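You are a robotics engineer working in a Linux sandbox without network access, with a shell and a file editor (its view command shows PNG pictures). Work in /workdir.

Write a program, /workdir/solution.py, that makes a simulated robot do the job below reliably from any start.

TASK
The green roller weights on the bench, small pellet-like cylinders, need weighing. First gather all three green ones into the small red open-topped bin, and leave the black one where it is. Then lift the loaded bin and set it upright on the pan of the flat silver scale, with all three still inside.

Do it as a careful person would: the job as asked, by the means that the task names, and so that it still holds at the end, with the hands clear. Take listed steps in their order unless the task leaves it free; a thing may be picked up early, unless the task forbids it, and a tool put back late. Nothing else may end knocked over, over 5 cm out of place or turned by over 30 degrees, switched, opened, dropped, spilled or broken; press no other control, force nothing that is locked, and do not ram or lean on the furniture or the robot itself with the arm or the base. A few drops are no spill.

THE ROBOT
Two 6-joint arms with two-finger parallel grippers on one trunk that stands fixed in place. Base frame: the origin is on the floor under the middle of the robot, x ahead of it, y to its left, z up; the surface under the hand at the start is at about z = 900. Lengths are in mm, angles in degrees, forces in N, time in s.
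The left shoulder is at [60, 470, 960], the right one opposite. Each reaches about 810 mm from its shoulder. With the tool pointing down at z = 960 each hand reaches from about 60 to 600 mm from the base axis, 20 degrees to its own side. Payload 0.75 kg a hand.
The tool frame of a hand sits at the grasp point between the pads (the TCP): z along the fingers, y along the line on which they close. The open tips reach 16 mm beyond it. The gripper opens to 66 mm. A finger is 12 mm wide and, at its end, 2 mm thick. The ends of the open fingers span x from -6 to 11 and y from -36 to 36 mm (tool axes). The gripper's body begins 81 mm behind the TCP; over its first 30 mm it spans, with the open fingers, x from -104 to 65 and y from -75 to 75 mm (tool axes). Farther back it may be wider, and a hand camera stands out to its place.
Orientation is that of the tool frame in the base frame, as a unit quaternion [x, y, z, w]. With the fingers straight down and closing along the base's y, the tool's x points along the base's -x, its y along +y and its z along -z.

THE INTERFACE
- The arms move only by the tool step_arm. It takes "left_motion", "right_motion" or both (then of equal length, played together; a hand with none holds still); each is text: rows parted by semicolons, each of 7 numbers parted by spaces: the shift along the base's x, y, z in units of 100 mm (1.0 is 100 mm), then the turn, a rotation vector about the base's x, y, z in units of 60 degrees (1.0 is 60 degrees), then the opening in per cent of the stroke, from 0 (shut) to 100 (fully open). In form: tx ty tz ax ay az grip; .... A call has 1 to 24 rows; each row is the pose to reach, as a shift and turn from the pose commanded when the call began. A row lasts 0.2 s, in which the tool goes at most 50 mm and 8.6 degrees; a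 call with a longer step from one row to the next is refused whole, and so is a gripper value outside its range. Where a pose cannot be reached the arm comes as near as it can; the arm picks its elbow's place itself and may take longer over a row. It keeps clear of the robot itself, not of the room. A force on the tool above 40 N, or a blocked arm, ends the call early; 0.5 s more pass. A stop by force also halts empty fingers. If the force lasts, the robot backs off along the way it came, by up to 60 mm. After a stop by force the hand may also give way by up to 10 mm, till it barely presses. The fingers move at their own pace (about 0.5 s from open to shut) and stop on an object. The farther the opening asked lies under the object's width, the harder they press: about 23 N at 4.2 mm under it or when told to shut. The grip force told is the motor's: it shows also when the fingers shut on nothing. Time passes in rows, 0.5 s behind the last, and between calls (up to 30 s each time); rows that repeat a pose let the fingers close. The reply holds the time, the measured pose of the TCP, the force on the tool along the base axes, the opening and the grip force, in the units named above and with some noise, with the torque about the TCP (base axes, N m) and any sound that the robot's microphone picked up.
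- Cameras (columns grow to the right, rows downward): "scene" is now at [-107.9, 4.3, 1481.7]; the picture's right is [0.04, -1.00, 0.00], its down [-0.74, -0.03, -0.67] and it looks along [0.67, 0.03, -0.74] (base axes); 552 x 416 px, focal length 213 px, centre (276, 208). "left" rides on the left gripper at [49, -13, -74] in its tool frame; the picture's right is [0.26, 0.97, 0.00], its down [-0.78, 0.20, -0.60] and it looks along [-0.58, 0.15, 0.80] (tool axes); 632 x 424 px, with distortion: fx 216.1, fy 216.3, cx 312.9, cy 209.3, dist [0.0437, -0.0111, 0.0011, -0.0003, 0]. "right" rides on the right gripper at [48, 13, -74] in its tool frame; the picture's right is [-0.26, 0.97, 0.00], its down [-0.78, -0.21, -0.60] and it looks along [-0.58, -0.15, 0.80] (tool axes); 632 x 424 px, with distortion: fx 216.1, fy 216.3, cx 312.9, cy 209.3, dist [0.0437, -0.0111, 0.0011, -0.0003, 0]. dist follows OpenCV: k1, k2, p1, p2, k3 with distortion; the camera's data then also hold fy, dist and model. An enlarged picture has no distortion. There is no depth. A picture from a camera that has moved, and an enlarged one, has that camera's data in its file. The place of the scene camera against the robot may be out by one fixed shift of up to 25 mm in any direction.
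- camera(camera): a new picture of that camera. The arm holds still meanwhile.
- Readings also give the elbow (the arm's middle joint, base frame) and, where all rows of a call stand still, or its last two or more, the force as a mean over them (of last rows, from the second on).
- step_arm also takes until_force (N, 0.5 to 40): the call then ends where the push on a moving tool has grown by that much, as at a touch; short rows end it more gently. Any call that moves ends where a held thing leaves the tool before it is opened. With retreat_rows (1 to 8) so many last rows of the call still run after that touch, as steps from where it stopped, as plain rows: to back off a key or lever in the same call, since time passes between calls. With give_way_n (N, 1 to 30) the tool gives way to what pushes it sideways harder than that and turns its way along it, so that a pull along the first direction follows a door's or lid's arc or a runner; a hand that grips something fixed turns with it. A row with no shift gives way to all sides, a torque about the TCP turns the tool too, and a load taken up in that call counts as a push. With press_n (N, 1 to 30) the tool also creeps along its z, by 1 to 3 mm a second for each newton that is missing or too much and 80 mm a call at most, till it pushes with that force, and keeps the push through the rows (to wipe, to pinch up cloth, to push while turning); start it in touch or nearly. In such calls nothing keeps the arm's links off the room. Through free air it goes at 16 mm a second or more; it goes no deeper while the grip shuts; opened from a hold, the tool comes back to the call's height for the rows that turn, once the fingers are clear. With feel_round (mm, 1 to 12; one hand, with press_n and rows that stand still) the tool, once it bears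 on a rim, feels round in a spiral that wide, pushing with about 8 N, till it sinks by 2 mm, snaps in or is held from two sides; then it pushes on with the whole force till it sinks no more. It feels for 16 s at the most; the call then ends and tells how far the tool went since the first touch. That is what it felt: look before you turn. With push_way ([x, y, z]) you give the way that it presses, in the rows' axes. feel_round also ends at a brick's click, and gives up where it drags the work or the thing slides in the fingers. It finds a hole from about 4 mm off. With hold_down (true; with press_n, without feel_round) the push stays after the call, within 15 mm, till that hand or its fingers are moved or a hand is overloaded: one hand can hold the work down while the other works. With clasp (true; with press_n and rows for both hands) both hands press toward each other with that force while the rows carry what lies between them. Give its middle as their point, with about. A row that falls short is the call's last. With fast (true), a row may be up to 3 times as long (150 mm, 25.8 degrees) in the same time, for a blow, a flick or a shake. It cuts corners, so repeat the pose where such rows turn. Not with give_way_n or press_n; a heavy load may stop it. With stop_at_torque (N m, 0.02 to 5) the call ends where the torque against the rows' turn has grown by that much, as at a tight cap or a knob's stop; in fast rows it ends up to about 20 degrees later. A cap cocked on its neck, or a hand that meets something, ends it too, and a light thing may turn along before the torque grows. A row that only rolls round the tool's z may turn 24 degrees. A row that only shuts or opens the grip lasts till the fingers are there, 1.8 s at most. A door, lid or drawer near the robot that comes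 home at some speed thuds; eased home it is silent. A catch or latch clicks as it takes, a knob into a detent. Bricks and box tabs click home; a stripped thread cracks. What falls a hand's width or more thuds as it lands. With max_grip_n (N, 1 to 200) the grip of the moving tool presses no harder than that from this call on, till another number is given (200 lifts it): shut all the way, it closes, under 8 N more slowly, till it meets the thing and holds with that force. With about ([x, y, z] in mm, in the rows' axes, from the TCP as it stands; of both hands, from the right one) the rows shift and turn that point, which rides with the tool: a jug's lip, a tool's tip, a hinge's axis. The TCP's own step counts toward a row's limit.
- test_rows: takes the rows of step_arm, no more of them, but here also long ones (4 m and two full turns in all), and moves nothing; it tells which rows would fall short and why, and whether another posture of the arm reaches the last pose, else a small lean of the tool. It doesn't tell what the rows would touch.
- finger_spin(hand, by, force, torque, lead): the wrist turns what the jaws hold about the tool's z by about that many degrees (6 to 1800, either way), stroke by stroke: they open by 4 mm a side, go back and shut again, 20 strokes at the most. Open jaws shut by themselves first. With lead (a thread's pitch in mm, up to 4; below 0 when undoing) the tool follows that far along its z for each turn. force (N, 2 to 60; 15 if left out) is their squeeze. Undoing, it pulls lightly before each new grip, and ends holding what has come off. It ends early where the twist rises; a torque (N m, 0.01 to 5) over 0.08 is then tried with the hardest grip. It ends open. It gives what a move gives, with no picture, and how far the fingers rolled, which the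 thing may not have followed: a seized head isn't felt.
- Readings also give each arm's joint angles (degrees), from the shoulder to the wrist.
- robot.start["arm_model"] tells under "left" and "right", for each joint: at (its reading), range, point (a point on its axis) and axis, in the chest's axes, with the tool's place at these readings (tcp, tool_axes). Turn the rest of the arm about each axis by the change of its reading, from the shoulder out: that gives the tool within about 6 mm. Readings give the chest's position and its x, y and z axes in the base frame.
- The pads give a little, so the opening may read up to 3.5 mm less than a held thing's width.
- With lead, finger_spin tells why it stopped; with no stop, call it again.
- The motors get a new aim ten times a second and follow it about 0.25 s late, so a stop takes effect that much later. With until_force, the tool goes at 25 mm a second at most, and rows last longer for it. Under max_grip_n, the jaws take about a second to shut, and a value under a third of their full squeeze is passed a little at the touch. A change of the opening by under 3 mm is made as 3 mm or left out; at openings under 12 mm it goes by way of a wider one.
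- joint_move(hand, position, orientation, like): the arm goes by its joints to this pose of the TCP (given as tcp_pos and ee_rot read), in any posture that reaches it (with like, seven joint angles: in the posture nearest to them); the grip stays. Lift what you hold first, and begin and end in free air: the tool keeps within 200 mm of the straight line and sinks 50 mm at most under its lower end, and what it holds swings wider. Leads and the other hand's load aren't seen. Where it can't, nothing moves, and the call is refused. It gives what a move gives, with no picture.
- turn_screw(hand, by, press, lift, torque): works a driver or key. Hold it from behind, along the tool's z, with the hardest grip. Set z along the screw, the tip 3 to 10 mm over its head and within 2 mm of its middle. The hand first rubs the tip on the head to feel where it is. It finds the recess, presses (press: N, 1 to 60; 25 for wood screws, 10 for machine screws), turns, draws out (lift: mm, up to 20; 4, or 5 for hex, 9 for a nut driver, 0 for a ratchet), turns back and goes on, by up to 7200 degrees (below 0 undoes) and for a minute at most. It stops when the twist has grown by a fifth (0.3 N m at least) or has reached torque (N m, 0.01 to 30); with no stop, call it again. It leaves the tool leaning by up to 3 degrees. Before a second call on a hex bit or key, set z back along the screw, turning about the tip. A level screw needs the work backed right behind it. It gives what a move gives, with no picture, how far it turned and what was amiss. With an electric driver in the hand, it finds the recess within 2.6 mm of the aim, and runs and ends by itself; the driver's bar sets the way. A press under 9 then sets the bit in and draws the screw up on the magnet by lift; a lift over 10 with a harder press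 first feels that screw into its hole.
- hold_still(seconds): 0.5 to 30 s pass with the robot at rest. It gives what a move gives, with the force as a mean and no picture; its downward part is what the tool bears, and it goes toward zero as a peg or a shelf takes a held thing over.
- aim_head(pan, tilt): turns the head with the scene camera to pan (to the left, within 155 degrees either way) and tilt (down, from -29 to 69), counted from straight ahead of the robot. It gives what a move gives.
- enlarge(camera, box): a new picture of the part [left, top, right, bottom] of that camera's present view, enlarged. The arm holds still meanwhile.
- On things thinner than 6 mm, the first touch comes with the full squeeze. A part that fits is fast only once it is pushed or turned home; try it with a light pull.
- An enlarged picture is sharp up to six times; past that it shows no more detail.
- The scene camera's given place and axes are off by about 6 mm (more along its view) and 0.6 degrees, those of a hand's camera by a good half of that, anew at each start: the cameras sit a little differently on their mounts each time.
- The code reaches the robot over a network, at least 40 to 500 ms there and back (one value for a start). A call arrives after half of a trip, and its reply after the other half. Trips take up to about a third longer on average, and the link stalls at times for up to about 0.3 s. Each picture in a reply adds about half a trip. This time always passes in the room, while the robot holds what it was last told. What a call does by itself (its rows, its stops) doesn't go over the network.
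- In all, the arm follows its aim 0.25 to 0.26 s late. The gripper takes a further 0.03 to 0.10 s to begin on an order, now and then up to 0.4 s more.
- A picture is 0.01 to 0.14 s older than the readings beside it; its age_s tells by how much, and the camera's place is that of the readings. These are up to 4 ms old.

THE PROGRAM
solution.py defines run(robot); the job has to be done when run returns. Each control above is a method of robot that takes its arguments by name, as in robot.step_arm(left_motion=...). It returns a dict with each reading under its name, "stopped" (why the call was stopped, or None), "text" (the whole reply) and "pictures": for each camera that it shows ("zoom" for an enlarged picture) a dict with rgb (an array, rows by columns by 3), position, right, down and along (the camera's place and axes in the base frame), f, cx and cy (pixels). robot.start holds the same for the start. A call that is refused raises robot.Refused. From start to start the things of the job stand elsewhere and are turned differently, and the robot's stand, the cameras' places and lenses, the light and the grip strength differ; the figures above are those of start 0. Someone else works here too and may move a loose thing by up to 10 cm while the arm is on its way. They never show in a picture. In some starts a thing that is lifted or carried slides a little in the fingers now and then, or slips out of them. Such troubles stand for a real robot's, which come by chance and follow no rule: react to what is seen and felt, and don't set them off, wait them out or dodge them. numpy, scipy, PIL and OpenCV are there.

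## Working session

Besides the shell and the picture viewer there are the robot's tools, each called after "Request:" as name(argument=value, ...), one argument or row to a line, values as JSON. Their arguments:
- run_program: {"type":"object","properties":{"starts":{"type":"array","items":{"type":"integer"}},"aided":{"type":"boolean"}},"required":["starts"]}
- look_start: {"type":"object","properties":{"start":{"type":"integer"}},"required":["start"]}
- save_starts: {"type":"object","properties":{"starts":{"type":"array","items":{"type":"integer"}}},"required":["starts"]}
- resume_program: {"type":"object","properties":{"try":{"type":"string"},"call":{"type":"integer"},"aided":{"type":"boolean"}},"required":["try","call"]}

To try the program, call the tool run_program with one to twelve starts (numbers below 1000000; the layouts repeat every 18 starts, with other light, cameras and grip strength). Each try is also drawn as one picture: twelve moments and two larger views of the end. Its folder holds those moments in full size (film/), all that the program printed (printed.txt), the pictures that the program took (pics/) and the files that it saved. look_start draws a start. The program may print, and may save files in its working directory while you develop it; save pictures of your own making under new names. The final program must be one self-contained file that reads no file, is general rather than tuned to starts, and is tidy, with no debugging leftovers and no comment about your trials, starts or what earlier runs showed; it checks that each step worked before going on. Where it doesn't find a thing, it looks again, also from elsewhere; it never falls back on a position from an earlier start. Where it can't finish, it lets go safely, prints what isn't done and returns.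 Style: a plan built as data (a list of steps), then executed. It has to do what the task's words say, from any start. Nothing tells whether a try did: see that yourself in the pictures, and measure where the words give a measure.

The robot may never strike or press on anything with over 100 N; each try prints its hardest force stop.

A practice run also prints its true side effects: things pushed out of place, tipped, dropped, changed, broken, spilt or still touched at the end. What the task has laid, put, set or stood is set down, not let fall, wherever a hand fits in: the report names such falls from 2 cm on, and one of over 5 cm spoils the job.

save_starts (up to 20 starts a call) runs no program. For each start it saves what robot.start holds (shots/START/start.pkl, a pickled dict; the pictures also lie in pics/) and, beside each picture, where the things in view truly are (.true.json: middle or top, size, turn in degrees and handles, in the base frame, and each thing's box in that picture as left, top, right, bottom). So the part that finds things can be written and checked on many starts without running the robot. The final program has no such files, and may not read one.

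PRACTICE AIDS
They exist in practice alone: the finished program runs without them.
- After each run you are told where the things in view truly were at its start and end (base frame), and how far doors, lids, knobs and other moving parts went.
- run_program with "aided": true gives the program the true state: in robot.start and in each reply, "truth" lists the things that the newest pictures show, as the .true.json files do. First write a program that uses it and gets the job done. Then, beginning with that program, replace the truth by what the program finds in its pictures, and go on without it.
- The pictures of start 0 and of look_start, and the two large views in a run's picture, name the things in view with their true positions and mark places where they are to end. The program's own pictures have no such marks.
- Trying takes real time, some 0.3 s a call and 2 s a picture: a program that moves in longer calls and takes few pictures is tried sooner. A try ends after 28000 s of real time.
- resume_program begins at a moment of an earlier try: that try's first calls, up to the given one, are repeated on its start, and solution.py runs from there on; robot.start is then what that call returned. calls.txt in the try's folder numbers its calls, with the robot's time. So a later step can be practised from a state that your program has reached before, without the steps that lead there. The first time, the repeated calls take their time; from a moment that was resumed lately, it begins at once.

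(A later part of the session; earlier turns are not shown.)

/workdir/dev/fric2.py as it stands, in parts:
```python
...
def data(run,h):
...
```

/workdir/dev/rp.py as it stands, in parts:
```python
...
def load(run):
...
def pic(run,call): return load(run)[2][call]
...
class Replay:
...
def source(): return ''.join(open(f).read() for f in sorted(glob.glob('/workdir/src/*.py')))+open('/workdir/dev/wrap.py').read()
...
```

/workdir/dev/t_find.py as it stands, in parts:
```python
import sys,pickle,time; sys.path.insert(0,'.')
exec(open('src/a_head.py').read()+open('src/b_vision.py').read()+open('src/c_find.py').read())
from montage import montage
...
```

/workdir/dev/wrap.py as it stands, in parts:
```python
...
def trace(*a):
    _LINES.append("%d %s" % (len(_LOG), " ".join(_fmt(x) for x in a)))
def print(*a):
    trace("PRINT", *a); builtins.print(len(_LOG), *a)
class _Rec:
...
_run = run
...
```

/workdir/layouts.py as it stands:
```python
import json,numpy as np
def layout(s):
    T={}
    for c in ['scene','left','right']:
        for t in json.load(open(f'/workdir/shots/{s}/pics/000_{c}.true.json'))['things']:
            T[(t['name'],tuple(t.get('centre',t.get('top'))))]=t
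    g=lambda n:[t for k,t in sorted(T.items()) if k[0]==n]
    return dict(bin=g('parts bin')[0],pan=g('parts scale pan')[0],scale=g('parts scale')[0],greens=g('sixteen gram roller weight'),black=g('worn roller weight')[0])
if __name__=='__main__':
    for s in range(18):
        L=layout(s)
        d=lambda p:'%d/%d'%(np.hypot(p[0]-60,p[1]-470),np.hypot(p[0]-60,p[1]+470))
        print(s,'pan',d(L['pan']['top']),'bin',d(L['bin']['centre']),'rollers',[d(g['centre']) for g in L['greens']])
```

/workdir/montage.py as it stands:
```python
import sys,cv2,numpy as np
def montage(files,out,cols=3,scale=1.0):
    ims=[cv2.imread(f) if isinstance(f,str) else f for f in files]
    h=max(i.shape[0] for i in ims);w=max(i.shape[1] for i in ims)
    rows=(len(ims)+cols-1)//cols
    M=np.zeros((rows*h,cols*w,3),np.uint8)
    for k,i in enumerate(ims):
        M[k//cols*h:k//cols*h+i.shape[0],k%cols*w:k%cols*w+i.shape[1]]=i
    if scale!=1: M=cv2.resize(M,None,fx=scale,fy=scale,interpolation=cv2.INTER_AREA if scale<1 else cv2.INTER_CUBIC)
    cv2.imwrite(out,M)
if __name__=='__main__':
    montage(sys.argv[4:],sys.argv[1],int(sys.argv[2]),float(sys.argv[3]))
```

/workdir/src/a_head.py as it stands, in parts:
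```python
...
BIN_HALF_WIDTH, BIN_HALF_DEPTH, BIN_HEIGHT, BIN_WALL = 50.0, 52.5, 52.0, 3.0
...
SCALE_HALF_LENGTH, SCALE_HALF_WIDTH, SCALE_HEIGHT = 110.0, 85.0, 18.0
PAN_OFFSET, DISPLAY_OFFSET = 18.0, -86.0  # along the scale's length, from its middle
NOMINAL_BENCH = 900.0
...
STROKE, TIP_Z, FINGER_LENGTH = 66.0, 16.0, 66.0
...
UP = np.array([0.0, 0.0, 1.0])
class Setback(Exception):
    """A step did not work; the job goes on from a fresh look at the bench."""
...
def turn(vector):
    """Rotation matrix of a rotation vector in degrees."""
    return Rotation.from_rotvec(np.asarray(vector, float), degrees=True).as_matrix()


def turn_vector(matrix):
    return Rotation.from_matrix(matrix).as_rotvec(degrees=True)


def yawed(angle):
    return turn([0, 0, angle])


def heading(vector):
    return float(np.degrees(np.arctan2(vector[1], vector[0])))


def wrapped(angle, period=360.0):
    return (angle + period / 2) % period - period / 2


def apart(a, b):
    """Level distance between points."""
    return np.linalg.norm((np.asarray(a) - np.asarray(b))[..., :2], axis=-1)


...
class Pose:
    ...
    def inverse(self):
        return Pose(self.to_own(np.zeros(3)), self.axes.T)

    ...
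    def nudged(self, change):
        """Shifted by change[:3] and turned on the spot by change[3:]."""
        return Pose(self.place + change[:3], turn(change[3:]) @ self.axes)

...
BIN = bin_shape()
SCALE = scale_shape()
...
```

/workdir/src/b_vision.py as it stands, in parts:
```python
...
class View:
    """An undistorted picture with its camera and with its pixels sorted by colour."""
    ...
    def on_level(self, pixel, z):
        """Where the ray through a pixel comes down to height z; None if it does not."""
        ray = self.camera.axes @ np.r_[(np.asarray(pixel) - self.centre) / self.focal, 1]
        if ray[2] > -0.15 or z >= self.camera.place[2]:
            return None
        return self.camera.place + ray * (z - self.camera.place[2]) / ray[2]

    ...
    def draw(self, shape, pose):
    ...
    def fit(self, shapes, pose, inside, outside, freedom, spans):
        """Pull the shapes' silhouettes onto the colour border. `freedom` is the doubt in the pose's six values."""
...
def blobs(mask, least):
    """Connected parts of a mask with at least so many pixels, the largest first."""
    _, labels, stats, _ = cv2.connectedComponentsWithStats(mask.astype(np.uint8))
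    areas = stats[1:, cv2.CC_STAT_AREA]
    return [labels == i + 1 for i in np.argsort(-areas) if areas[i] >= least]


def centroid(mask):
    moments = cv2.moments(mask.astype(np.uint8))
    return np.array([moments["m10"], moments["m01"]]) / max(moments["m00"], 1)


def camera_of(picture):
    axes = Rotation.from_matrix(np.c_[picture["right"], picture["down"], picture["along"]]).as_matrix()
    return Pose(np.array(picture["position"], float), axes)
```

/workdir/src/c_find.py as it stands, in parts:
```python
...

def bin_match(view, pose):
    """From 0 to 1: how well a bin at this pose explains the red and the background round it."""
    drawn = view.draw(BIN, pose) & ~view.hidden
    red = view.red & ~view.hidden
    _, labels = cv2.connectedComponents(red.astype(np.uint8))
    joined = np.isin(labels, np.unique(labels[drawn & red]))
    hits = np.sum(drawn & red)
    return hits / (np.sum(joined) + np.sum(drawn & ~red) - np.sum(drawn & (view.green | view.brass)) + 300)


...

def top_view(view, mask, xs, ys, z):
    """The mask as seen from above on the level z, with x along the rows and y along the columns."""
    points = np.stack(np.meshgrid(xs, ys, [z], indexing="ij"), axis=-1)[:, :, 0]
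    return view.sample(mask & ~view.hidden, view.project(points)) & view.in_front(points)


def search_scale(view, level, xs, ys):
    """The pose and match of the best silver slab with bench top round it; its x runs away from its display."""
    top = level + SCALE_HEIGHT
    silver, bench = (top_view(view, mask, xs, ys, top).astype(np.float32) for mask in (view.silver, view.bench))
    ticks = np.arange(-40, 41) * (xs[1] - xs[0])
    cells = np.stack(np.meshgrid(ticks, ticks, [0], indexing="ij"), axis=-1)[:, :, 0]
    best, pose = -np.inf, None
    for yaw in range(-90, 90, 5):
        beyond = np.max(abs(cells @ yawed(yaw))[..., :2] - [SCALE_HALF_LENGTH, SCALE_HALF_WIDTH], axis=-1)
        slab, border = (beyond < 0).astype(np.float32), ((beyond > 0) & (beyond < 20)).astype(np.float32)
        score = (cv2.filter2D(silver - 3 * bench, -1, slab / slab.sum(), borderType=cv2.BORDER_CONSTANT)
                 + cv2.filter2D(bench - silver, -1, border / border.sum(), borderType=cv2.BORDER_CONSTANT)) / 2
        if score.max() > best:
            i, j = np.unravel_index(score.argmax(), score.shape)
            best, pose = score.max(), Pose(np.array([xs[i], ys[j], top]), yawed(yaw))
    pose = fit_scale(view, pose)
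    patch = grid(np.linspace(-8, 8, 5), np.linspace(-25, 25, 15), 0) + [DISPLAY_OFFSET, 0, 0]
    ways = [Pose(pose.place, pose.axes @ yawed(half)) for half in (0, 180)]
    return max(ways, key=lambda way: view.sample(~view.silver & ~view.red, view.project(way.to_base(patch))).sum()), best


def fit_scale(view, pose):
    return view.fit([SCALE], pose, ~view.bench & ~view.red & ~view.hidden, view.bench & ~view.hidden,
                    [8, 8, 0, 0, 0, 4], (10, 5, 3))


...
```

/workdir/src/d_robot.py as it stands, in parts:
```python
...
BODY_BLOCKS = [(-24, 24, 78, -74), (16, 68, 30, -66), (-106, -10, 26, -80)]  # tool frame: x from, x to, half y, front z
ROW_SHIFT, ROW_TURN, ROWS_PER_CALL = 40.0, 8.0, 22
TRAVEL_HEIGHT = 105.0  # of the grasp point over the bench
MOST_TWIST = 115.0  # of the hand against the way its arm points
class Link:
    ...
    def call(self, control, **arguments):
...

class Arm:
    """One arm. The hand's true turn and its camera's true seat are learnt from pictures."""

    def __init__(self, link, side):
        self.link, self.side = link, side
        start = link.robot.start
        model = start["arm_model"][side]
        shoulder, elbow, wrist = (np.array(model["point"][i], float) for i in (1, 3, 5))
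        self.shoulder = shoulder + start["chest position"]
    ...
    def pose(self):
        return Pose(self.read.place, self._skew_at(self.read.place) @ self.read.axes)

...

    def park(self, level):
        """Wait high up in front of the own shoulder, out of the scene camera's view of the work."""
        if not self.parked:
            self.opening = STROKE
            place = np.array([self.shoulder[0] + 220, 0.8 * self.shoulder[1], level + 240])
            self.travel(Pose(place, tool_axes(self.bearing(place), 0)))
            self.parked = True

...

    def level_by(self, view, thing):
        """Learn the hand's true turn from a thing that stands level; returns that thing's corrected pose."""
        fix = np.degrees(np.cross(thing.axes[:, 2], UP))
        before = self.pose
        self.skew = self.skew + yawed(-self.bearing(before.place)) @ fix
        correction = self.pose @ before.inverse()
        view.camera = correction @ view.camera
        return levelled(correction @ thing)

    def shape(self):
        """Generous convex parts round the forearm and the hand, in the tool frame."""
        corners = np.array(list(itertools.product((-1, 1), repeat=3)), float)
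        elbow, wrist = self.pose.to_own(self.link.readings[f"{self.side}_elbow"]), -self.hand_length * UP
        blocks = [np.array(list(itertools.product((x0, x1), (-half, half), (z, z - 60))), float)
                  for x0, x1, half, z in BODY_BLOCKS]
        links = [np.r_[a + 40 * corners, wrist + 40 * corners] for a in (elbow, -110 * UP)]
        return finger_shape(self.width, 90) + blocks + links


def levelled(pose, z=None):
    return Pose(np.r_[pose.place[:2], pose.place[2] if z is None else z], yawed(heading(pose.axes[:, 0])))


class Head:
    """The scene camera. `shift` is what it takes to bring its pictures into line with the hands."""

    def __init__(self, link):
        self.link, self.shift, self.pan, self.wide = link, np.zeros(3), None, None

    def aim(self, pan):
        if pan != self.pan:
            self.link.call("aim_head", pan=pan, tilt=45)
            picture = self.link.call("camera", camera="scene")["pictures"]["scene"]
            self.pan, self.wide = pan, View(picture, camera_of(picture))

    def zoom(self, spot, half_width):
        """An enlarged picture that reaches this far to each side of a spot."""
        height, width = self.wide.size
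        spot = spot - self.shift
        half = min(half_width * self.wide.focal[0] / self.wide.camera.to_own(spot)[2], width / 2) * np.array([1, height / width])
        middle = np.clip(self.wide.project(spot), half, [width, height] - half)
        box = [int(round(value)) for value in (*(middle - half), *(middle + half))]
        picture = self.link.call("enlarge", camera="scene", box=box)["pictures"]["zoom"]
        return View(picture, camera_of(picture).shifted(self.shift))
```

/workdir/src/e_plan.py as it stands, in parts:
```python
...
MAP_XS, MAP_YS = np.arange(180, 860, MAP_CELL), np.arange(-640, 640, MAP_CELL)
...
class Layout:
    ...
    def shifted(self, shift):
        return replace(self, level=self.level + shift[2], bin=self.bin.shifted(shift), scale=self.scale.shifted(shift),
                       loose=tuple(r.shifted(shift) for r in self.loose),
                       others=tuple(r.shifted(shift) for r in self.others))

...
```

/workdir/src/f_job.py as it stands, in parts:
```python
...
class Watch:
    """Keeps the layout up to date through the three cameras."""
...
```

View /workdir/m1.png

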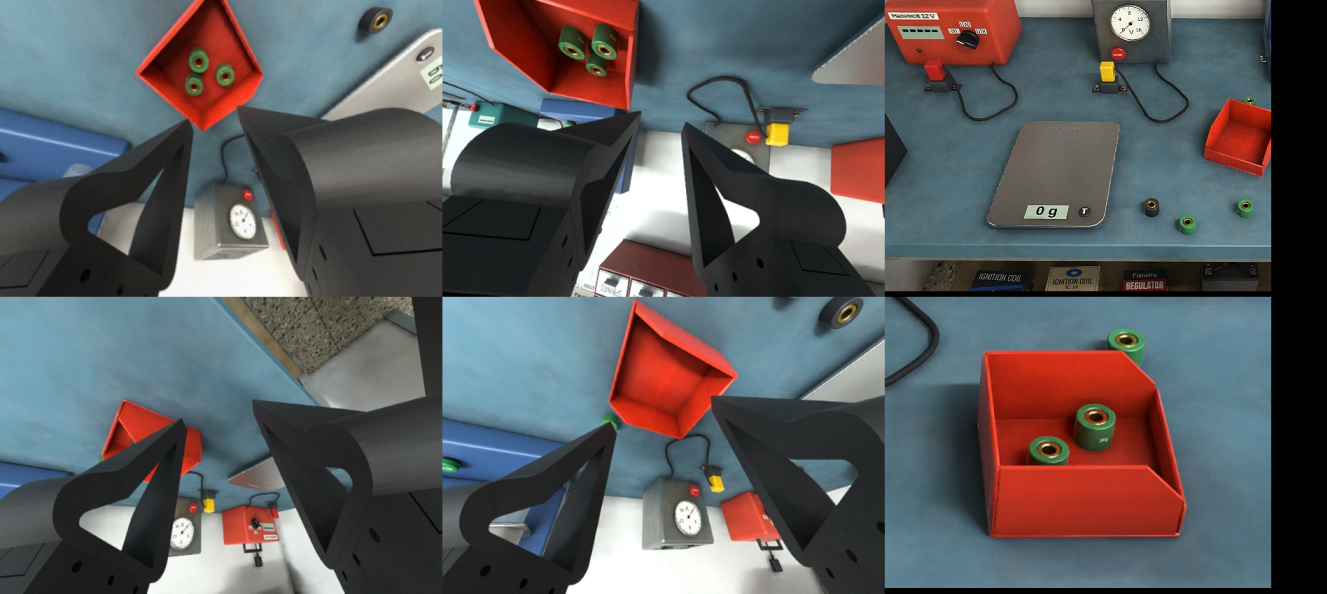

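```bash
cd /workdir; cat > dev/t_off.py <<'E'
import sys; sys.path.insert(0,'dev')
from rp import *
import layouts
exec(source())
np.set_printoptions(precision=1,suppress=True,linewidth=170)
def fk(m,q):
    P=np.array(m['point'],float); A=np.array(m['axis'],float); T=Pose(np.zeros(3))
    for i in range(7):
        r=turn(A[i]*(q[i]-m['at'][i])); T=T@Pose(P[i]-r@P[i],r)
    return T@Pose(np.array(m['tcp'],float),Rotation.from_matrix(np.array(m['tool_axes']).T).as_matrix())
for run,ends in (('006_start13',dict(at=105,bin=(473,-90,-112))),('006_start3',dict(at=165,bin=(521,210,177),z=918)),('006_start9',dict(at=165,bin=(466,172,2),z=918)),('006_start7',dict(at=162,bin=(526,118,87),z=918))):
    s=int(run.split('start')[1]); L=layouts.layout(s); data={'left':[],'right':[]}
    rb=Replay(run,175); sb,sr=Watch.sight_bin,Watch.sight_roller
    def hb(self,arm,lee):
        try: return sb(self,arm,lee)
        finally:
            t=None
            if rb.i<40: t=Pose(np.r_[L['bin']['centre'][:2],900],yawed(L['bin']['yaw']))
            elif rb.i>ends['at'] and rb.i<ends['at']+8: t=Pose(np.r_[ends['bin'][:2],ends.get('z',900)],yawed(ends['bin'][2]))
            if t: data[arm.side].append((rb.i,np.array(arm.link.readings[arm.side+'_joint angles']),arm.read,arm.pose.inverse()@self.layout.bin,t,True))
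    def hr(self,arm,k,lee):
        r=sr(self,arm,k,lee); T=np.array([g['centre'] for g in L['greens']]); d=apart(T,r.place)
        if d.min()<30: data[arm.side].append((rb.i,np.array(arm.link.readings[arm.side+'_joint angles']),arm.read,arm.pose.inverse()@r,Pose(T[d.argmin()]),False))
        return r
    Watch.sight_bin,Watch.sight_roller=hb,hr
    try: _run(_Rec(rb))
    except Done: pass
    Watch.sight_bin,Watch.sight_roller=sb,sr
    for h,D in data.items():
        m=rb.start['arm_model'][h]; ch=np.array(rb.start['chest position'])
        def res(x,full=False):
            o=[]
            for i,q,read,own,t,rot in D:
                a=fk(m,q).shifted(ch); b=fk(m,q+np.insert(x,2,0)).shifted(ch); p=b@a.inverse()@read@own
                o.append(np.r_[p.place-t.place,turn_vector(p.axes@t.axes.T)*rot*1.5])
            return np.array(o) if full else np.r_[np.ravel(o),x*.3]
        x=least_squares(res,np.zeros(6),loss='soft_l1',f_scale=3).x
        builtins.print(run,h,'offsets',x,'rms before',np.sqrt((res(x*0,1)**2).mean(0)),'after',np.sqrt((res(x,1)**2).mean(0)),len(D))
        if s==13 and h=='left': builtins.print(np.c_[res(x*0,1),res(x,1)])
E
git init -q . 2>/dev/null; printf 'runs\nshots\npics\nstart0\n*.png\n__pycache__\n' > .gitignore; git add -A >/dev/null; git -c user.name=a -c user.email=a@b commit -qm first; python3 dev/t_off.py | grep -v "^[0-9]* [a-z]"
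```

```text
006_start13 left offsets [-1.9 -0.4 -0.   2.8  3.   0.1] rms before [ 8.6 19.6  4.9  1.2  7.1  2.7] after [0.9 1.8 0.6 1.3 2.  2.3] 3
[[  1.6 -17.6   2.4  -1.8  -7.1  -1.4  -0.7  -1.2  -0.6  -1.3  -1.5   1.1]
 [ -0.4 -18.9   4.5  -0.   -8.8  -0.5   1.2  -1.3  -0.3   0.8  -3.    2.8]
 [-14.7 -22.    6.8   1.1  -5.   -4.4  -0.9   2.5   0.7   1.8  -0.7   2.5]]
006_start13 right offsets [-0.2 -0.3 -0.2 -1.2  1.7 -2.8] rms before [2.4 9.4 1.7 2.  0.6 1.9] after [0.4 1.2 1.  0.5 0.8 0.3] 16
006_start3 left offsets [ 1.5  1.1 -2.2 -4.7  1.9  0.4] rms before [5.5 5.9 2.9 6.3 2.6 0.6] after [2.3 2.6 2.5 1.9 0.8 0.5] 10
006_start3 right offsets [ 1.9 -0.1 -0.3 -4.4 -0.   4.1] rms before [2.6 2.7 3.5 0.7 1.5 1.4] after [1.  0.4 1.2 0.1 0.3 0.2] 10
006_start9 left offsets [-1.6 -0.7  0.3  3.5  0.6 -2.3] rms before [2.5 5.  3.8 3.6 3.8 1.2] after [1.8 0.3 0.6 1.2 1.  0.6] 3
006_start9 right offsets [-0.6 -1.   1.   1.7 -0.7 -3.9] rms before [2.1 2.4 6.2 2.1 0.2 2.6] after [1.2 1.7 1.6 1.2 0.3 0.1] 16
006_start7 left offsets [-0.7 -0.9  1.8  0.8  0.2 -3.8] rms before [  5.3   6.9   7.2   2.4   2.3 130.7] after [  1.2   1.4   2.5   3.1   2.1 133. ] 4
006_start7 right offsets [-0.7 -0.6  0.4  1.8  0.7  2.9] rms before [3.7 3.7 2.3 2.3 1.  2.2] after [0.9 0.7 1.8 0.5 0.7 0.1] 16bash: git: command not found
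bash: git: command not found
```

```bash
cd /workdir; mkdir -p bak; cp -r src bak/src1; cat > dev/t_warm.py <<'E'
import sys; sys.path.insert(0,'dev')
from rp import *
from montage import montage
exec(source())
ims=[]
for a in sys.argv[1:]:
    run,cs=a.split(':')
    for c in cs.split(','):
        rgb=cv2.imread(pic(run,int(c)))[...,::-1].astype(np.float32); s=cv2.GaussianBlur(rgb,(0,0),.8)+4
        w=np.log(s[...,0]/s[...,1])+.27
        ims+=[rgb[...,::-1].astype(np.uint8),cv2.applyColorMap((np.clip(np.floor(w/.2)*.2/2.2,0,1)*255).astype(np.uint8),cv2.COLORMAP_TURBO)]
        print(run,c,np.round(np.percentile(w[w>.95],[5,15,30,50,70,90]),2))
montage(ims,'m1.png',4,.55)
E
python3 dev/t_warm.py 006_start3:173,169 006_start7:167,163 006_start9:171,167
```

```text
0 006_start3 173 [1.15 1.31 1.41 1.57 1.62 1.79]
0 006_start3 169 [1.13 1.28 1.5  1.67 1.8  1.92]
0 006_start7 167 [1.06 1.24 1.37 1.55 1.6  1.74]
0 006_start7 163 [1.04 1.25 1.33 1.48 1.58 1.78]
0 006_start9 171 [1.18 1.34 1.48 1.54 1.64 1.76]
0 006_start9 167 [1.08 1.28 1.35 1.55 1.67 1.81]
```

View /workdir/m1.png

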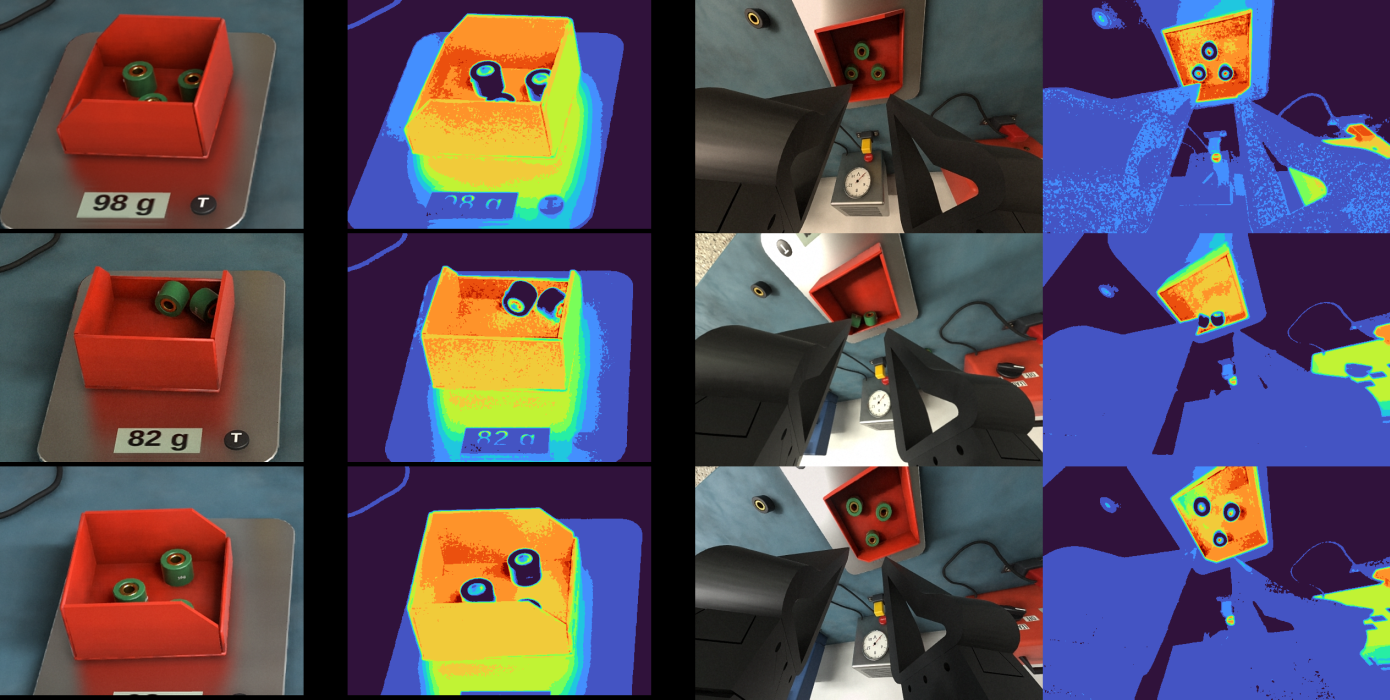

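```bash
cd /workdir; python3 - <<'E'
p='src/d_robot.py'; s=open(p).read()
s=s.replace("ROW_SHIFT, ROW_TURN, ROWS_PER_CALL = 40.0, 8.0, 22\n","ROW_SHIFT, ROW_TURN, ROW_LEAD, ROWS_PER_CALL = 30.0, 6.0, 1.2, 24\nSHOULDER_PLAY, ELBOW_PLAY = 0.0042, 0.6  # degrees by which a rising joint lags; the shoulder's per mm of reach\n")
old=s[s.index("class Arm:"):s.index("    def park(")]
new='''class Linkage:
    """An arm's kinematics: waist, shoulder and elbow (both rising as they grow) and a wrist of three joints."""

    def __init__(self, model, chest):
        shoulder, elbow, wrist = (np.array(model["point"][i], float) for i in (1, 3, 5))
        self.shoulder = shoulder + chest
        self.upper, self.fore, self.hand = np.linalg.norm([elbow - shoulder, wrist - elbow, model["tcp"] - wrist], axis=1)

    def to_wrist(self, places, axes):
        return places - self.hand * axes[..., 2] - self.shoulder

    def pose_at(self, joints):
        upper = yawed(joints[0]) @ turn([0, -joints[1], 0])
        fore = upper @ turn([0, -joints[2], 0])
        axes = fore @ Rotation.from_euler("XYX", joints[3:], degrees=True).as_matrix() @ turn([0, 90, 0])
        return Pose(self.shoulder + self.upper * upper[:, 0] + self.fore * fore[:, 0] + self.hand * axes[:, 2], axes)

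    def joints_at(self, pose):
        way = self.to_wrist(pose.place, pose.axes)
        stretch = min(np.linalg.norm(way), self.upper + self.fore - 2)
        at_shoulder, at_wrist = (np.degrees(np.arccos((a * a + stretch ** 2 - b * b) / (2 * a * stretch)))
                                 for a, b in ((self.upper, self.fore), (self.fore, self.upper)))
        slope = heading([np.hypot(*way[:2]), way[2]])
        fore = yawed(heading(way)) @ turn([0, at_wrist - slope, 0])
        wrist = Rotation.from_matrix(fore.T @ pose.axes @ turn([0, -90, 0])).as_euler("XYX", degrees=True)
        return np.r_[heading(way), slope + at_shoulder, -at_shoulder - at_wrist, wrist]


class Arm:
    """One arm. Its joints' true zeros and its camera's true seat are learnt from pictures."""

    def __init__(self, link, side):
        self.link, self.side = link, side
        start = link.robot.start
        self.linkage = Linkage(start["arm_model"][side], start["chest position"])
        self.shoulder = self.linkage.shoulder
        self.reach = self.linkage.upper + self.linkage.fore - 14
        self.read = self._read_pose()
        self.given_seat = self.read.inverse() @ camera_of(start["pictures"][side])
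        self.seat, self.seat_known = self.given_seat, False
        self.offsets = np.zeros(6)  # true joint angles less the read ones
        self.lead = np.zeros(6)  # how far the joints' aims run ahead to overcome friction
        self.play = SHOULDER_PLAY
        self.opening = STROKE
        self.load = None
        self.parked = False

    def _read_pose(self):
        readings = self.link.readings
        return Pose(np.array(readings[f"{self.side}_tcp_pos"], float),
                    Rotation.from_quat(readings[f"{self.side}_ee_rot"]).as_matrix())

    @property
    def width(self):
        return float(self.link.readings[f"{self.side}_grip_width"])

    @property
    def has_roller(self):
        return 12 < self.width < 27

    @property
    def joints(self):
        return self.linkage.joints_at(self.read)

    @property
    def pose(self):
        return self.linkage.pose_at(self.joints + self.offsets)

    def bearing(self, place):
        return heading(place - self.shoulder)

    def strain(self, places, axes):
        """How awkward these tool poses are, by stretch and twist; infinite out of reach."""
        way = self.linkage.to_wrist(places, axes)
        stretch = np.linalg.norm(way, axis=-1)
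        twist = abs(wrapped(np.degrees(np.arctan2(-axes[..., 0, 1], axes[..., 1, 1]) - np.arctan2(way[..., 1], way[..., 0]))))
        cost = 0.06 * np.maximum(stretch - self.reach + 30, 0) + 0.015 * twist
        return np.where((stretch <= self.reach) & (twist <= MOST_TWIST), cost, np.inf)

    def within_reach(self, pose):
        """The pose, with the fingers swung outward as far as it takes to reach it."""
        sideways = yawed(self.bearing(pose.place))[:, 1]
        for swing in range(0, 40, 2):
            axes = turn(-swing * sideways) @ pose.axes
            if np.linalg.norm(self.linkage.to_wrist(pose.place, axes)) <= self.reach + 4:
                break
        return Pose(pose.place, axes)

    def _send(self, aims, base):
        grip = 100 * self.opening / STROKE
        rows = [[*(aim.place - base.place) / 100, *turn_vector(aim.axes @ base.axes.T) / 60, grip] for aim in aims]
        text = ";".join(" ".join(f"{value:.4f}" for value in row) for row in rows)
        reply = self.link.call("step_arm", **{f"{self.side}_motion": text})
        self.read = self._read_pose()
        if reply.get("stopped"):
            raise Setback(f"the {self.side} arm was stopped: {reply['stopped']}")

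    def _angles(self, pose):
        """Yaw, bank and pitch, wrapped so that going between two poses never winds the wrist through its stop."""
        yaw, bank, pitch = Rotation.from_matrix(pose.axes).as_euler("ZXY", degrees=True)
        bearing = self.bearing(pose.place)
        return np.array([bearing + wrapped(yaw - bearing), bank, pitch % 360])

    def _path(self, goal, pace):
        """Poses from here to the goal, a row apart, easing in and out and resting at the end."""
        start = self.pose
        first, last = self._angles(start), self._angles(goal)
        count = int(1.5 * max(np.linalg.norm(goal.place - start.place) / pace, abs(last - first).sum() / ROW_TURN)) + 2
        shares = np.minimum(np.arange(count + 2) / count, 1)
        return [Pose(start.place + share * (goal.place - start.place),
                     Rotation.from_euler("ZXY", first + share * (last - first), degrees=True).as_matrix())
                for share in shares ** 2 * (3 - 2 * shares)]

    def _leads(self, path, joints):
        """The lead for each row: friction keeps a rising shoulder or elbow behind its aim, a sinking one hardly."""
        leads, wanted = [self.lead], self.lead.copy()
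        for row, pose in enumerate(path[1:]):
            for joint, play in ((1, self.play * apart(pose.place, self.shoulder)), (2, ELBOW_PLAY)):
                coming = joints[row:, joint] - joints[row, joint]
                coming = coming[abs(coming) > 0.15]
                if len(coming):
                    wanted[joint] = play * (coming[0] > 0)
            leads.append(leads[-1] + np.clip(wanted - leads[-1], -ROW_LEAD, ROW_LEAD))
        return np.array(leads)

    def move(self, goal, pace=ROW_SHIFT):
        """Go in a straight line from where the hand is to the goal."""
        path = self._path(goal, pace)
        joints = np.array([self.linkage.joints_at(pose) for pose in path])
        leads = self._leads(path, joints)
        aims = [self.linkage.pose_at(row) for row in joints - self.offsets + leads]
        self.parked = False
        for begin in range(0, len(aims) - 1, ROWS_PER_CALL):
            self.lead = leads[:begin + ROWS_PER_CALL + 1][-1]
            self._send(aims[begin + 1:begin + ROWS_PER_CALL + 1], aims[begin])
        if self.lead[1] > 0 and joints[-1, 1] > joints[:, 1].min() + 1.5:
            radius = apart(goal.place, self.shoulder)
            lag = self.lead[1] + np.degrees((goal.place[2] - self.pose.place[2]) / radius)
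            self.play = np.clip(lag / radius, 0.4 * SHOULDER_PLAY, 1.8 * SHOULDER_PLAY)
            self.lead[1] = self.play * radius
        trace("    move", self.side[0], goal.place, self.pose.place - goal.place, turn_vector(self.pose.axes @ goal.axes.T), self.lead[1:3], self.play * 500)

    def rise_by(self, height, pace=20.0):
        """Go straight up, the one way that is always free."""
        goal = self.pose.shifted(height * UP)
        for _ in range(3):
            self.move(goal, pace)
            if self.pose.place[2] > goal.place[2] - 7:
                return

    def sink_to(self, goal, tolerance=2.0):
        """Go down to the goal, making up for what the joints lag; returns how far above it the hand stays."""
        for attempt in range(4):
            before = self.pose.place[2]
            self.move(Pose(np.r_[goal.place[:2], min(goal.place[2], before)], goal.axes), 10.0)
            above = self.pose.place[2] - goal.place[2]
            landed = attempt > 0 and above > tolerance and before - self.pose.place[2] < 0.3 * above
            if landed or max(above, apart(self.pose.place, goal.place)) < tolerance:
                break
        return above

    def travel(self, goal):
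        self.move(self.within_reach(goal))
        if np.linalg.norm(self.pose.place - goal.place) > 40:
            raise Setback(f"the {self.side} hand did not get where it was sent")

    def set_fingers(self, opening):
        self.opening = opening
        self._send([self.read] * 2, self.read)

'''
s=s.replace(old,new)
old=s[s.index("    def level_by("):s.index("    def shape(")]
s=s.replace(old,'')
s=s.replace("-self.hand_length * UP","-self.linkage.hand * UP")
s=s.replace('''class Head:''','''def calibrate(arms, sightings, level):
    """Learn the joints' true zeros from (arm, read joints, pose in the tool frame) of one level thing; returns its pose."""
    last = sightings[-1][0].pose @ sightings[-1][2]

    def unpack(values):
        offsets = dict(zip(arms, values[4:].reshape(-1, 6) * [1.2, 0.8, 1.2, 3, 2.5, 3]))
        return offsets, levelled(last, level).nudged(np.r_[values[:3] * [50, 50, 3], 0, 0, 20 * values[3]])

    def misfit(values):
        offsets, thing = unpack(values)
        seen = [arm.linkage.pose_at(joints + offsets[arm]) @ own for arm, joints, own in sightings]
        gaps = np.ravel([np.r_[(s.place - thing.place) / 1.5, turn_vector(s.axes @ thing.axes.T)] for s in seen])
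        return np.r_[np.sign(gaps) * np.sqrt(4 * np.log1p(gaps ** 2 / 4)), values]
    offsets, thing = unpack(least_squares(misfit, np.zeros(4 + 6 * len(arms)), max_nfev=30).x)
    for arm in arms:
        arm.offsets = offsets[arm]
    return thing


class Head:''')
open(p,'w').write(s)

p='src/c_find.py'; s=open(p).read()
old=s[s.index("def bin_match("):s.index("def top_view(")]
new='''def bin_match(view, pose, scale):
    """From 0 to 1: how well a bin at this pose, and its image in the polished scale, explain the red."""
    drawn = view.draw(BIN, pose) & ~view.hidden
    image = Pose(pose.place * [1, 1, -1] + 2 * scale.place[2] * UP, pose.axes * [[1], [1], [-1]])
    red = view.red & ~view.hidden & (drawn | ~(view.draw(BIN, image) & view.draw(SCALE, scale)))
    _, labels = cv2.connectedComponents(red.astype(np.uint8))
    touched = np.bincount(labels[drawn & red], minlength=labels.max() + 1) > 0
    hits = np.sum(drawn & red)
    return hits / (np.sum(touched[labels]) + np.sum(drawn & ~red) - np.sum(drawn & (view.green | view.brass)) + 300)


def fit_bin(view, pose, freedom, spans=(24, 12, 6, 3)):
    return view.fit([BIN], pose, view.red & ~view.hidden, (view.bench | view.silver) & ~view.hidden, freedom, spans)


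def search_bin(view, level, scale, in_range, height_doubt=2.0):
    """The pose and match of the best bin among the red patches, whatever its place and turn."""
    patches = [(b, view.on_level(centroid(b), level + BIN_HEIGHT / 2)) for b in blobs(view.red & ~view.hidden, 300)]
    patches = [(b, spot) for b, spot in patches if spot is not None and in_range(spot)][:4]
    rough = []
    for _, spot in patches:
        middle = centroid(np.any([b for b, other in patches if apart(spot, other) < 90], axis=0))
        away = yawed(heading(spot - view.camera.place))[:, 0]
        trials = [(level, 0)] + [(scale.place[2], step) for step in (0, 18, 36, 54) if apart(spot, scale.place) < 130]
        for (floor, step), yaw in itertools.product(trials, range(0, 90, 15)):
            wanted = view.on_level(middle, floor + BIN_HEIGHT / 2)
            if wanted is None:
                continue
            pose = Pose(wanted - UP * BIN_HEIGHT / 2, yawed(yaw))
            for _ in range(3):
                drawn = view.draw(BIN, pose) & ~view.hidden
                got = view.on_level(centroid(drawn), wanted[2]) if drawn.any() else None
                pose = pose if got is None else pose.shifted(wanted - got)
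            rough.append(pose.shifted(step * away))
    if not rough:
        return None, 0.0
    best = max(rough, key=lambda pose: bin_match(view, pose, scale))
    fits = [fit_bin(view, Pose(best.place, best.axes @ yawed(quarter)), [20, 20, height_doubt, 0.5, 0.5, 10])
            for quarter in (0, 90, 180, 270)]
    return max(((pose, bin_match(view, pose, scale)) for pose in fits), key=lambda fit: fit[1])


'''
s=s.replace(old,new)
old=s[s.index("    pose = fit_scale(view, pose)\n"):s.index("def fit_scale(")]
s=s.replace(old,"    return fit_scale(view, pose), best\n\n\n")
s=s.replace("its x runs away from its display.","its x runs away from the robot.")
open(p,'w').write(s)
p='src/a_head.py'; s=open(p).read()
s=s.replace("PAN_OFFSET, DISPLAY_OFFSET = 18.0, -86.0  # along the scale's length, from its middle","PAN_OFFSET = 18.0  # from the scale's middle, away from the display that faces the robot")
open(p,'w').write(s)
E
cat > dev/t_onscale.py <<'E'
import sys,time; sys.path.insert(0,'dev')
from rp import *
exec(source())
np.set_printoptions(precision=1,suppress=True)
for run,c,shift,tb in (('006_start3',173,[-8.1,-9,-5],(521,210,177)),('006_start7',167,[2.4,10.2,-16.1],(526,118,87)),('006_start9',171,[-10.9,24.1,-4.6],(466,172,2))):
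    st,log,_=load(run); V=[View(p,camera_of(p).shifted(np.array(shift))) for p in (log[i][2]['pictures']['zoom'] for i in (c-2,c-1,c))]
    lv={'006_start3':903,'006_start7':900.7,'006_start9':896.1}[run]
    S=[search_scale(v,lv,MAP_XS,MAP_YS) for v in V[:2]]; builtins.print(run,[(s.place,m) for s,m in S]); sc=max(S,key=lambda x:x[1])[0]
    for v in V:
        t=time.time(); p,m=search_bin(v,lv,sc,on_bench)
        if p: 
            q=fit_bin(v,p,[20,20,6,3,3,5],(4,3))
            builtins.print('  ',p.place,'%.1f %.1f %.3f'%(heading(p.axes[:,0]),p.lean,m),q.place,'%.1f %.1f %.3f'%(heading(q.axes[:,0]),q.lean,bin_match(v,q,sc)),tb,'%.1fs'%(time.time()-t))
E
python3 dev/t_onscale.py
```

```text
006_start3 [(array([500. , 219.8, 921. ]), np.float32(0.56487745)), (array([ 245. , -340.8,  921. ]), np.float32(0.28012586))]
   [517.  219.5 921.9] 176.8 0.3 0.934 [517.  219.4 921.9] 176.3 1.2 0.934 (521, 210, 177) 0.3s
   [232.7  73.1 903. ] 75.0 0.0 0.080 [232.7  73.1 903. ] 75.0 0.0 0.080 (521, 210, 177) 0.0s
   [516.7 218.9 921.4] 176.4 1.3 0.979 [517.4 219.2 920.9] 176.2 1.6 0.979 (521, 210, 177) 0.3s
006_start7 [(array([507.8, 119.6, 918.7]), np.float32(0.6106227)), (array([508.2, 119.6, 918.7]), np.float32(0.34410188))]
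   [509.  135.9 904.4] -95.0 1.1 0.828 [506.7 135.  906.3] -93.9 2.8 0.831 (526, 118, 87) 0.3s
   [508.2 126.4 900.6] 88.2 0.0 0.806 [507.8 126.4 900.6] 89.3 0.4 0.811 (526, 118, 87) 0.3s
   [531.2 128.1 916.9] 86.8 0.8 0.948 [529.3 127.5 917.8] 87.1 1.6 0.953 (526, 118, 87) 0.5s
006_start9 [(array([452.8, 162.6, 914.1]), np.float32(0.57537097)), (array([457.3, 162.3, 914.1]), np.float32(0.31850284))]
   [465.5 176.6 914.5] 1.5 0.5 0.936 [468.2 177.  912.3] 1.2 1.6 0.937 (466, 172, 2) 0.3s
   [492.7 173.5 896.1] 105.0 0.0 0.328 [492.7 173.5 896.1] 105.0 0.0 0.328 (466, 172, 2) 0.2s
   [461.7 174.7 917.3] 1.7 0.9 0.981 [461.6 174.6 917.3] 1.7 0.9 0.981 (466, 172, 2) 0.3s
```

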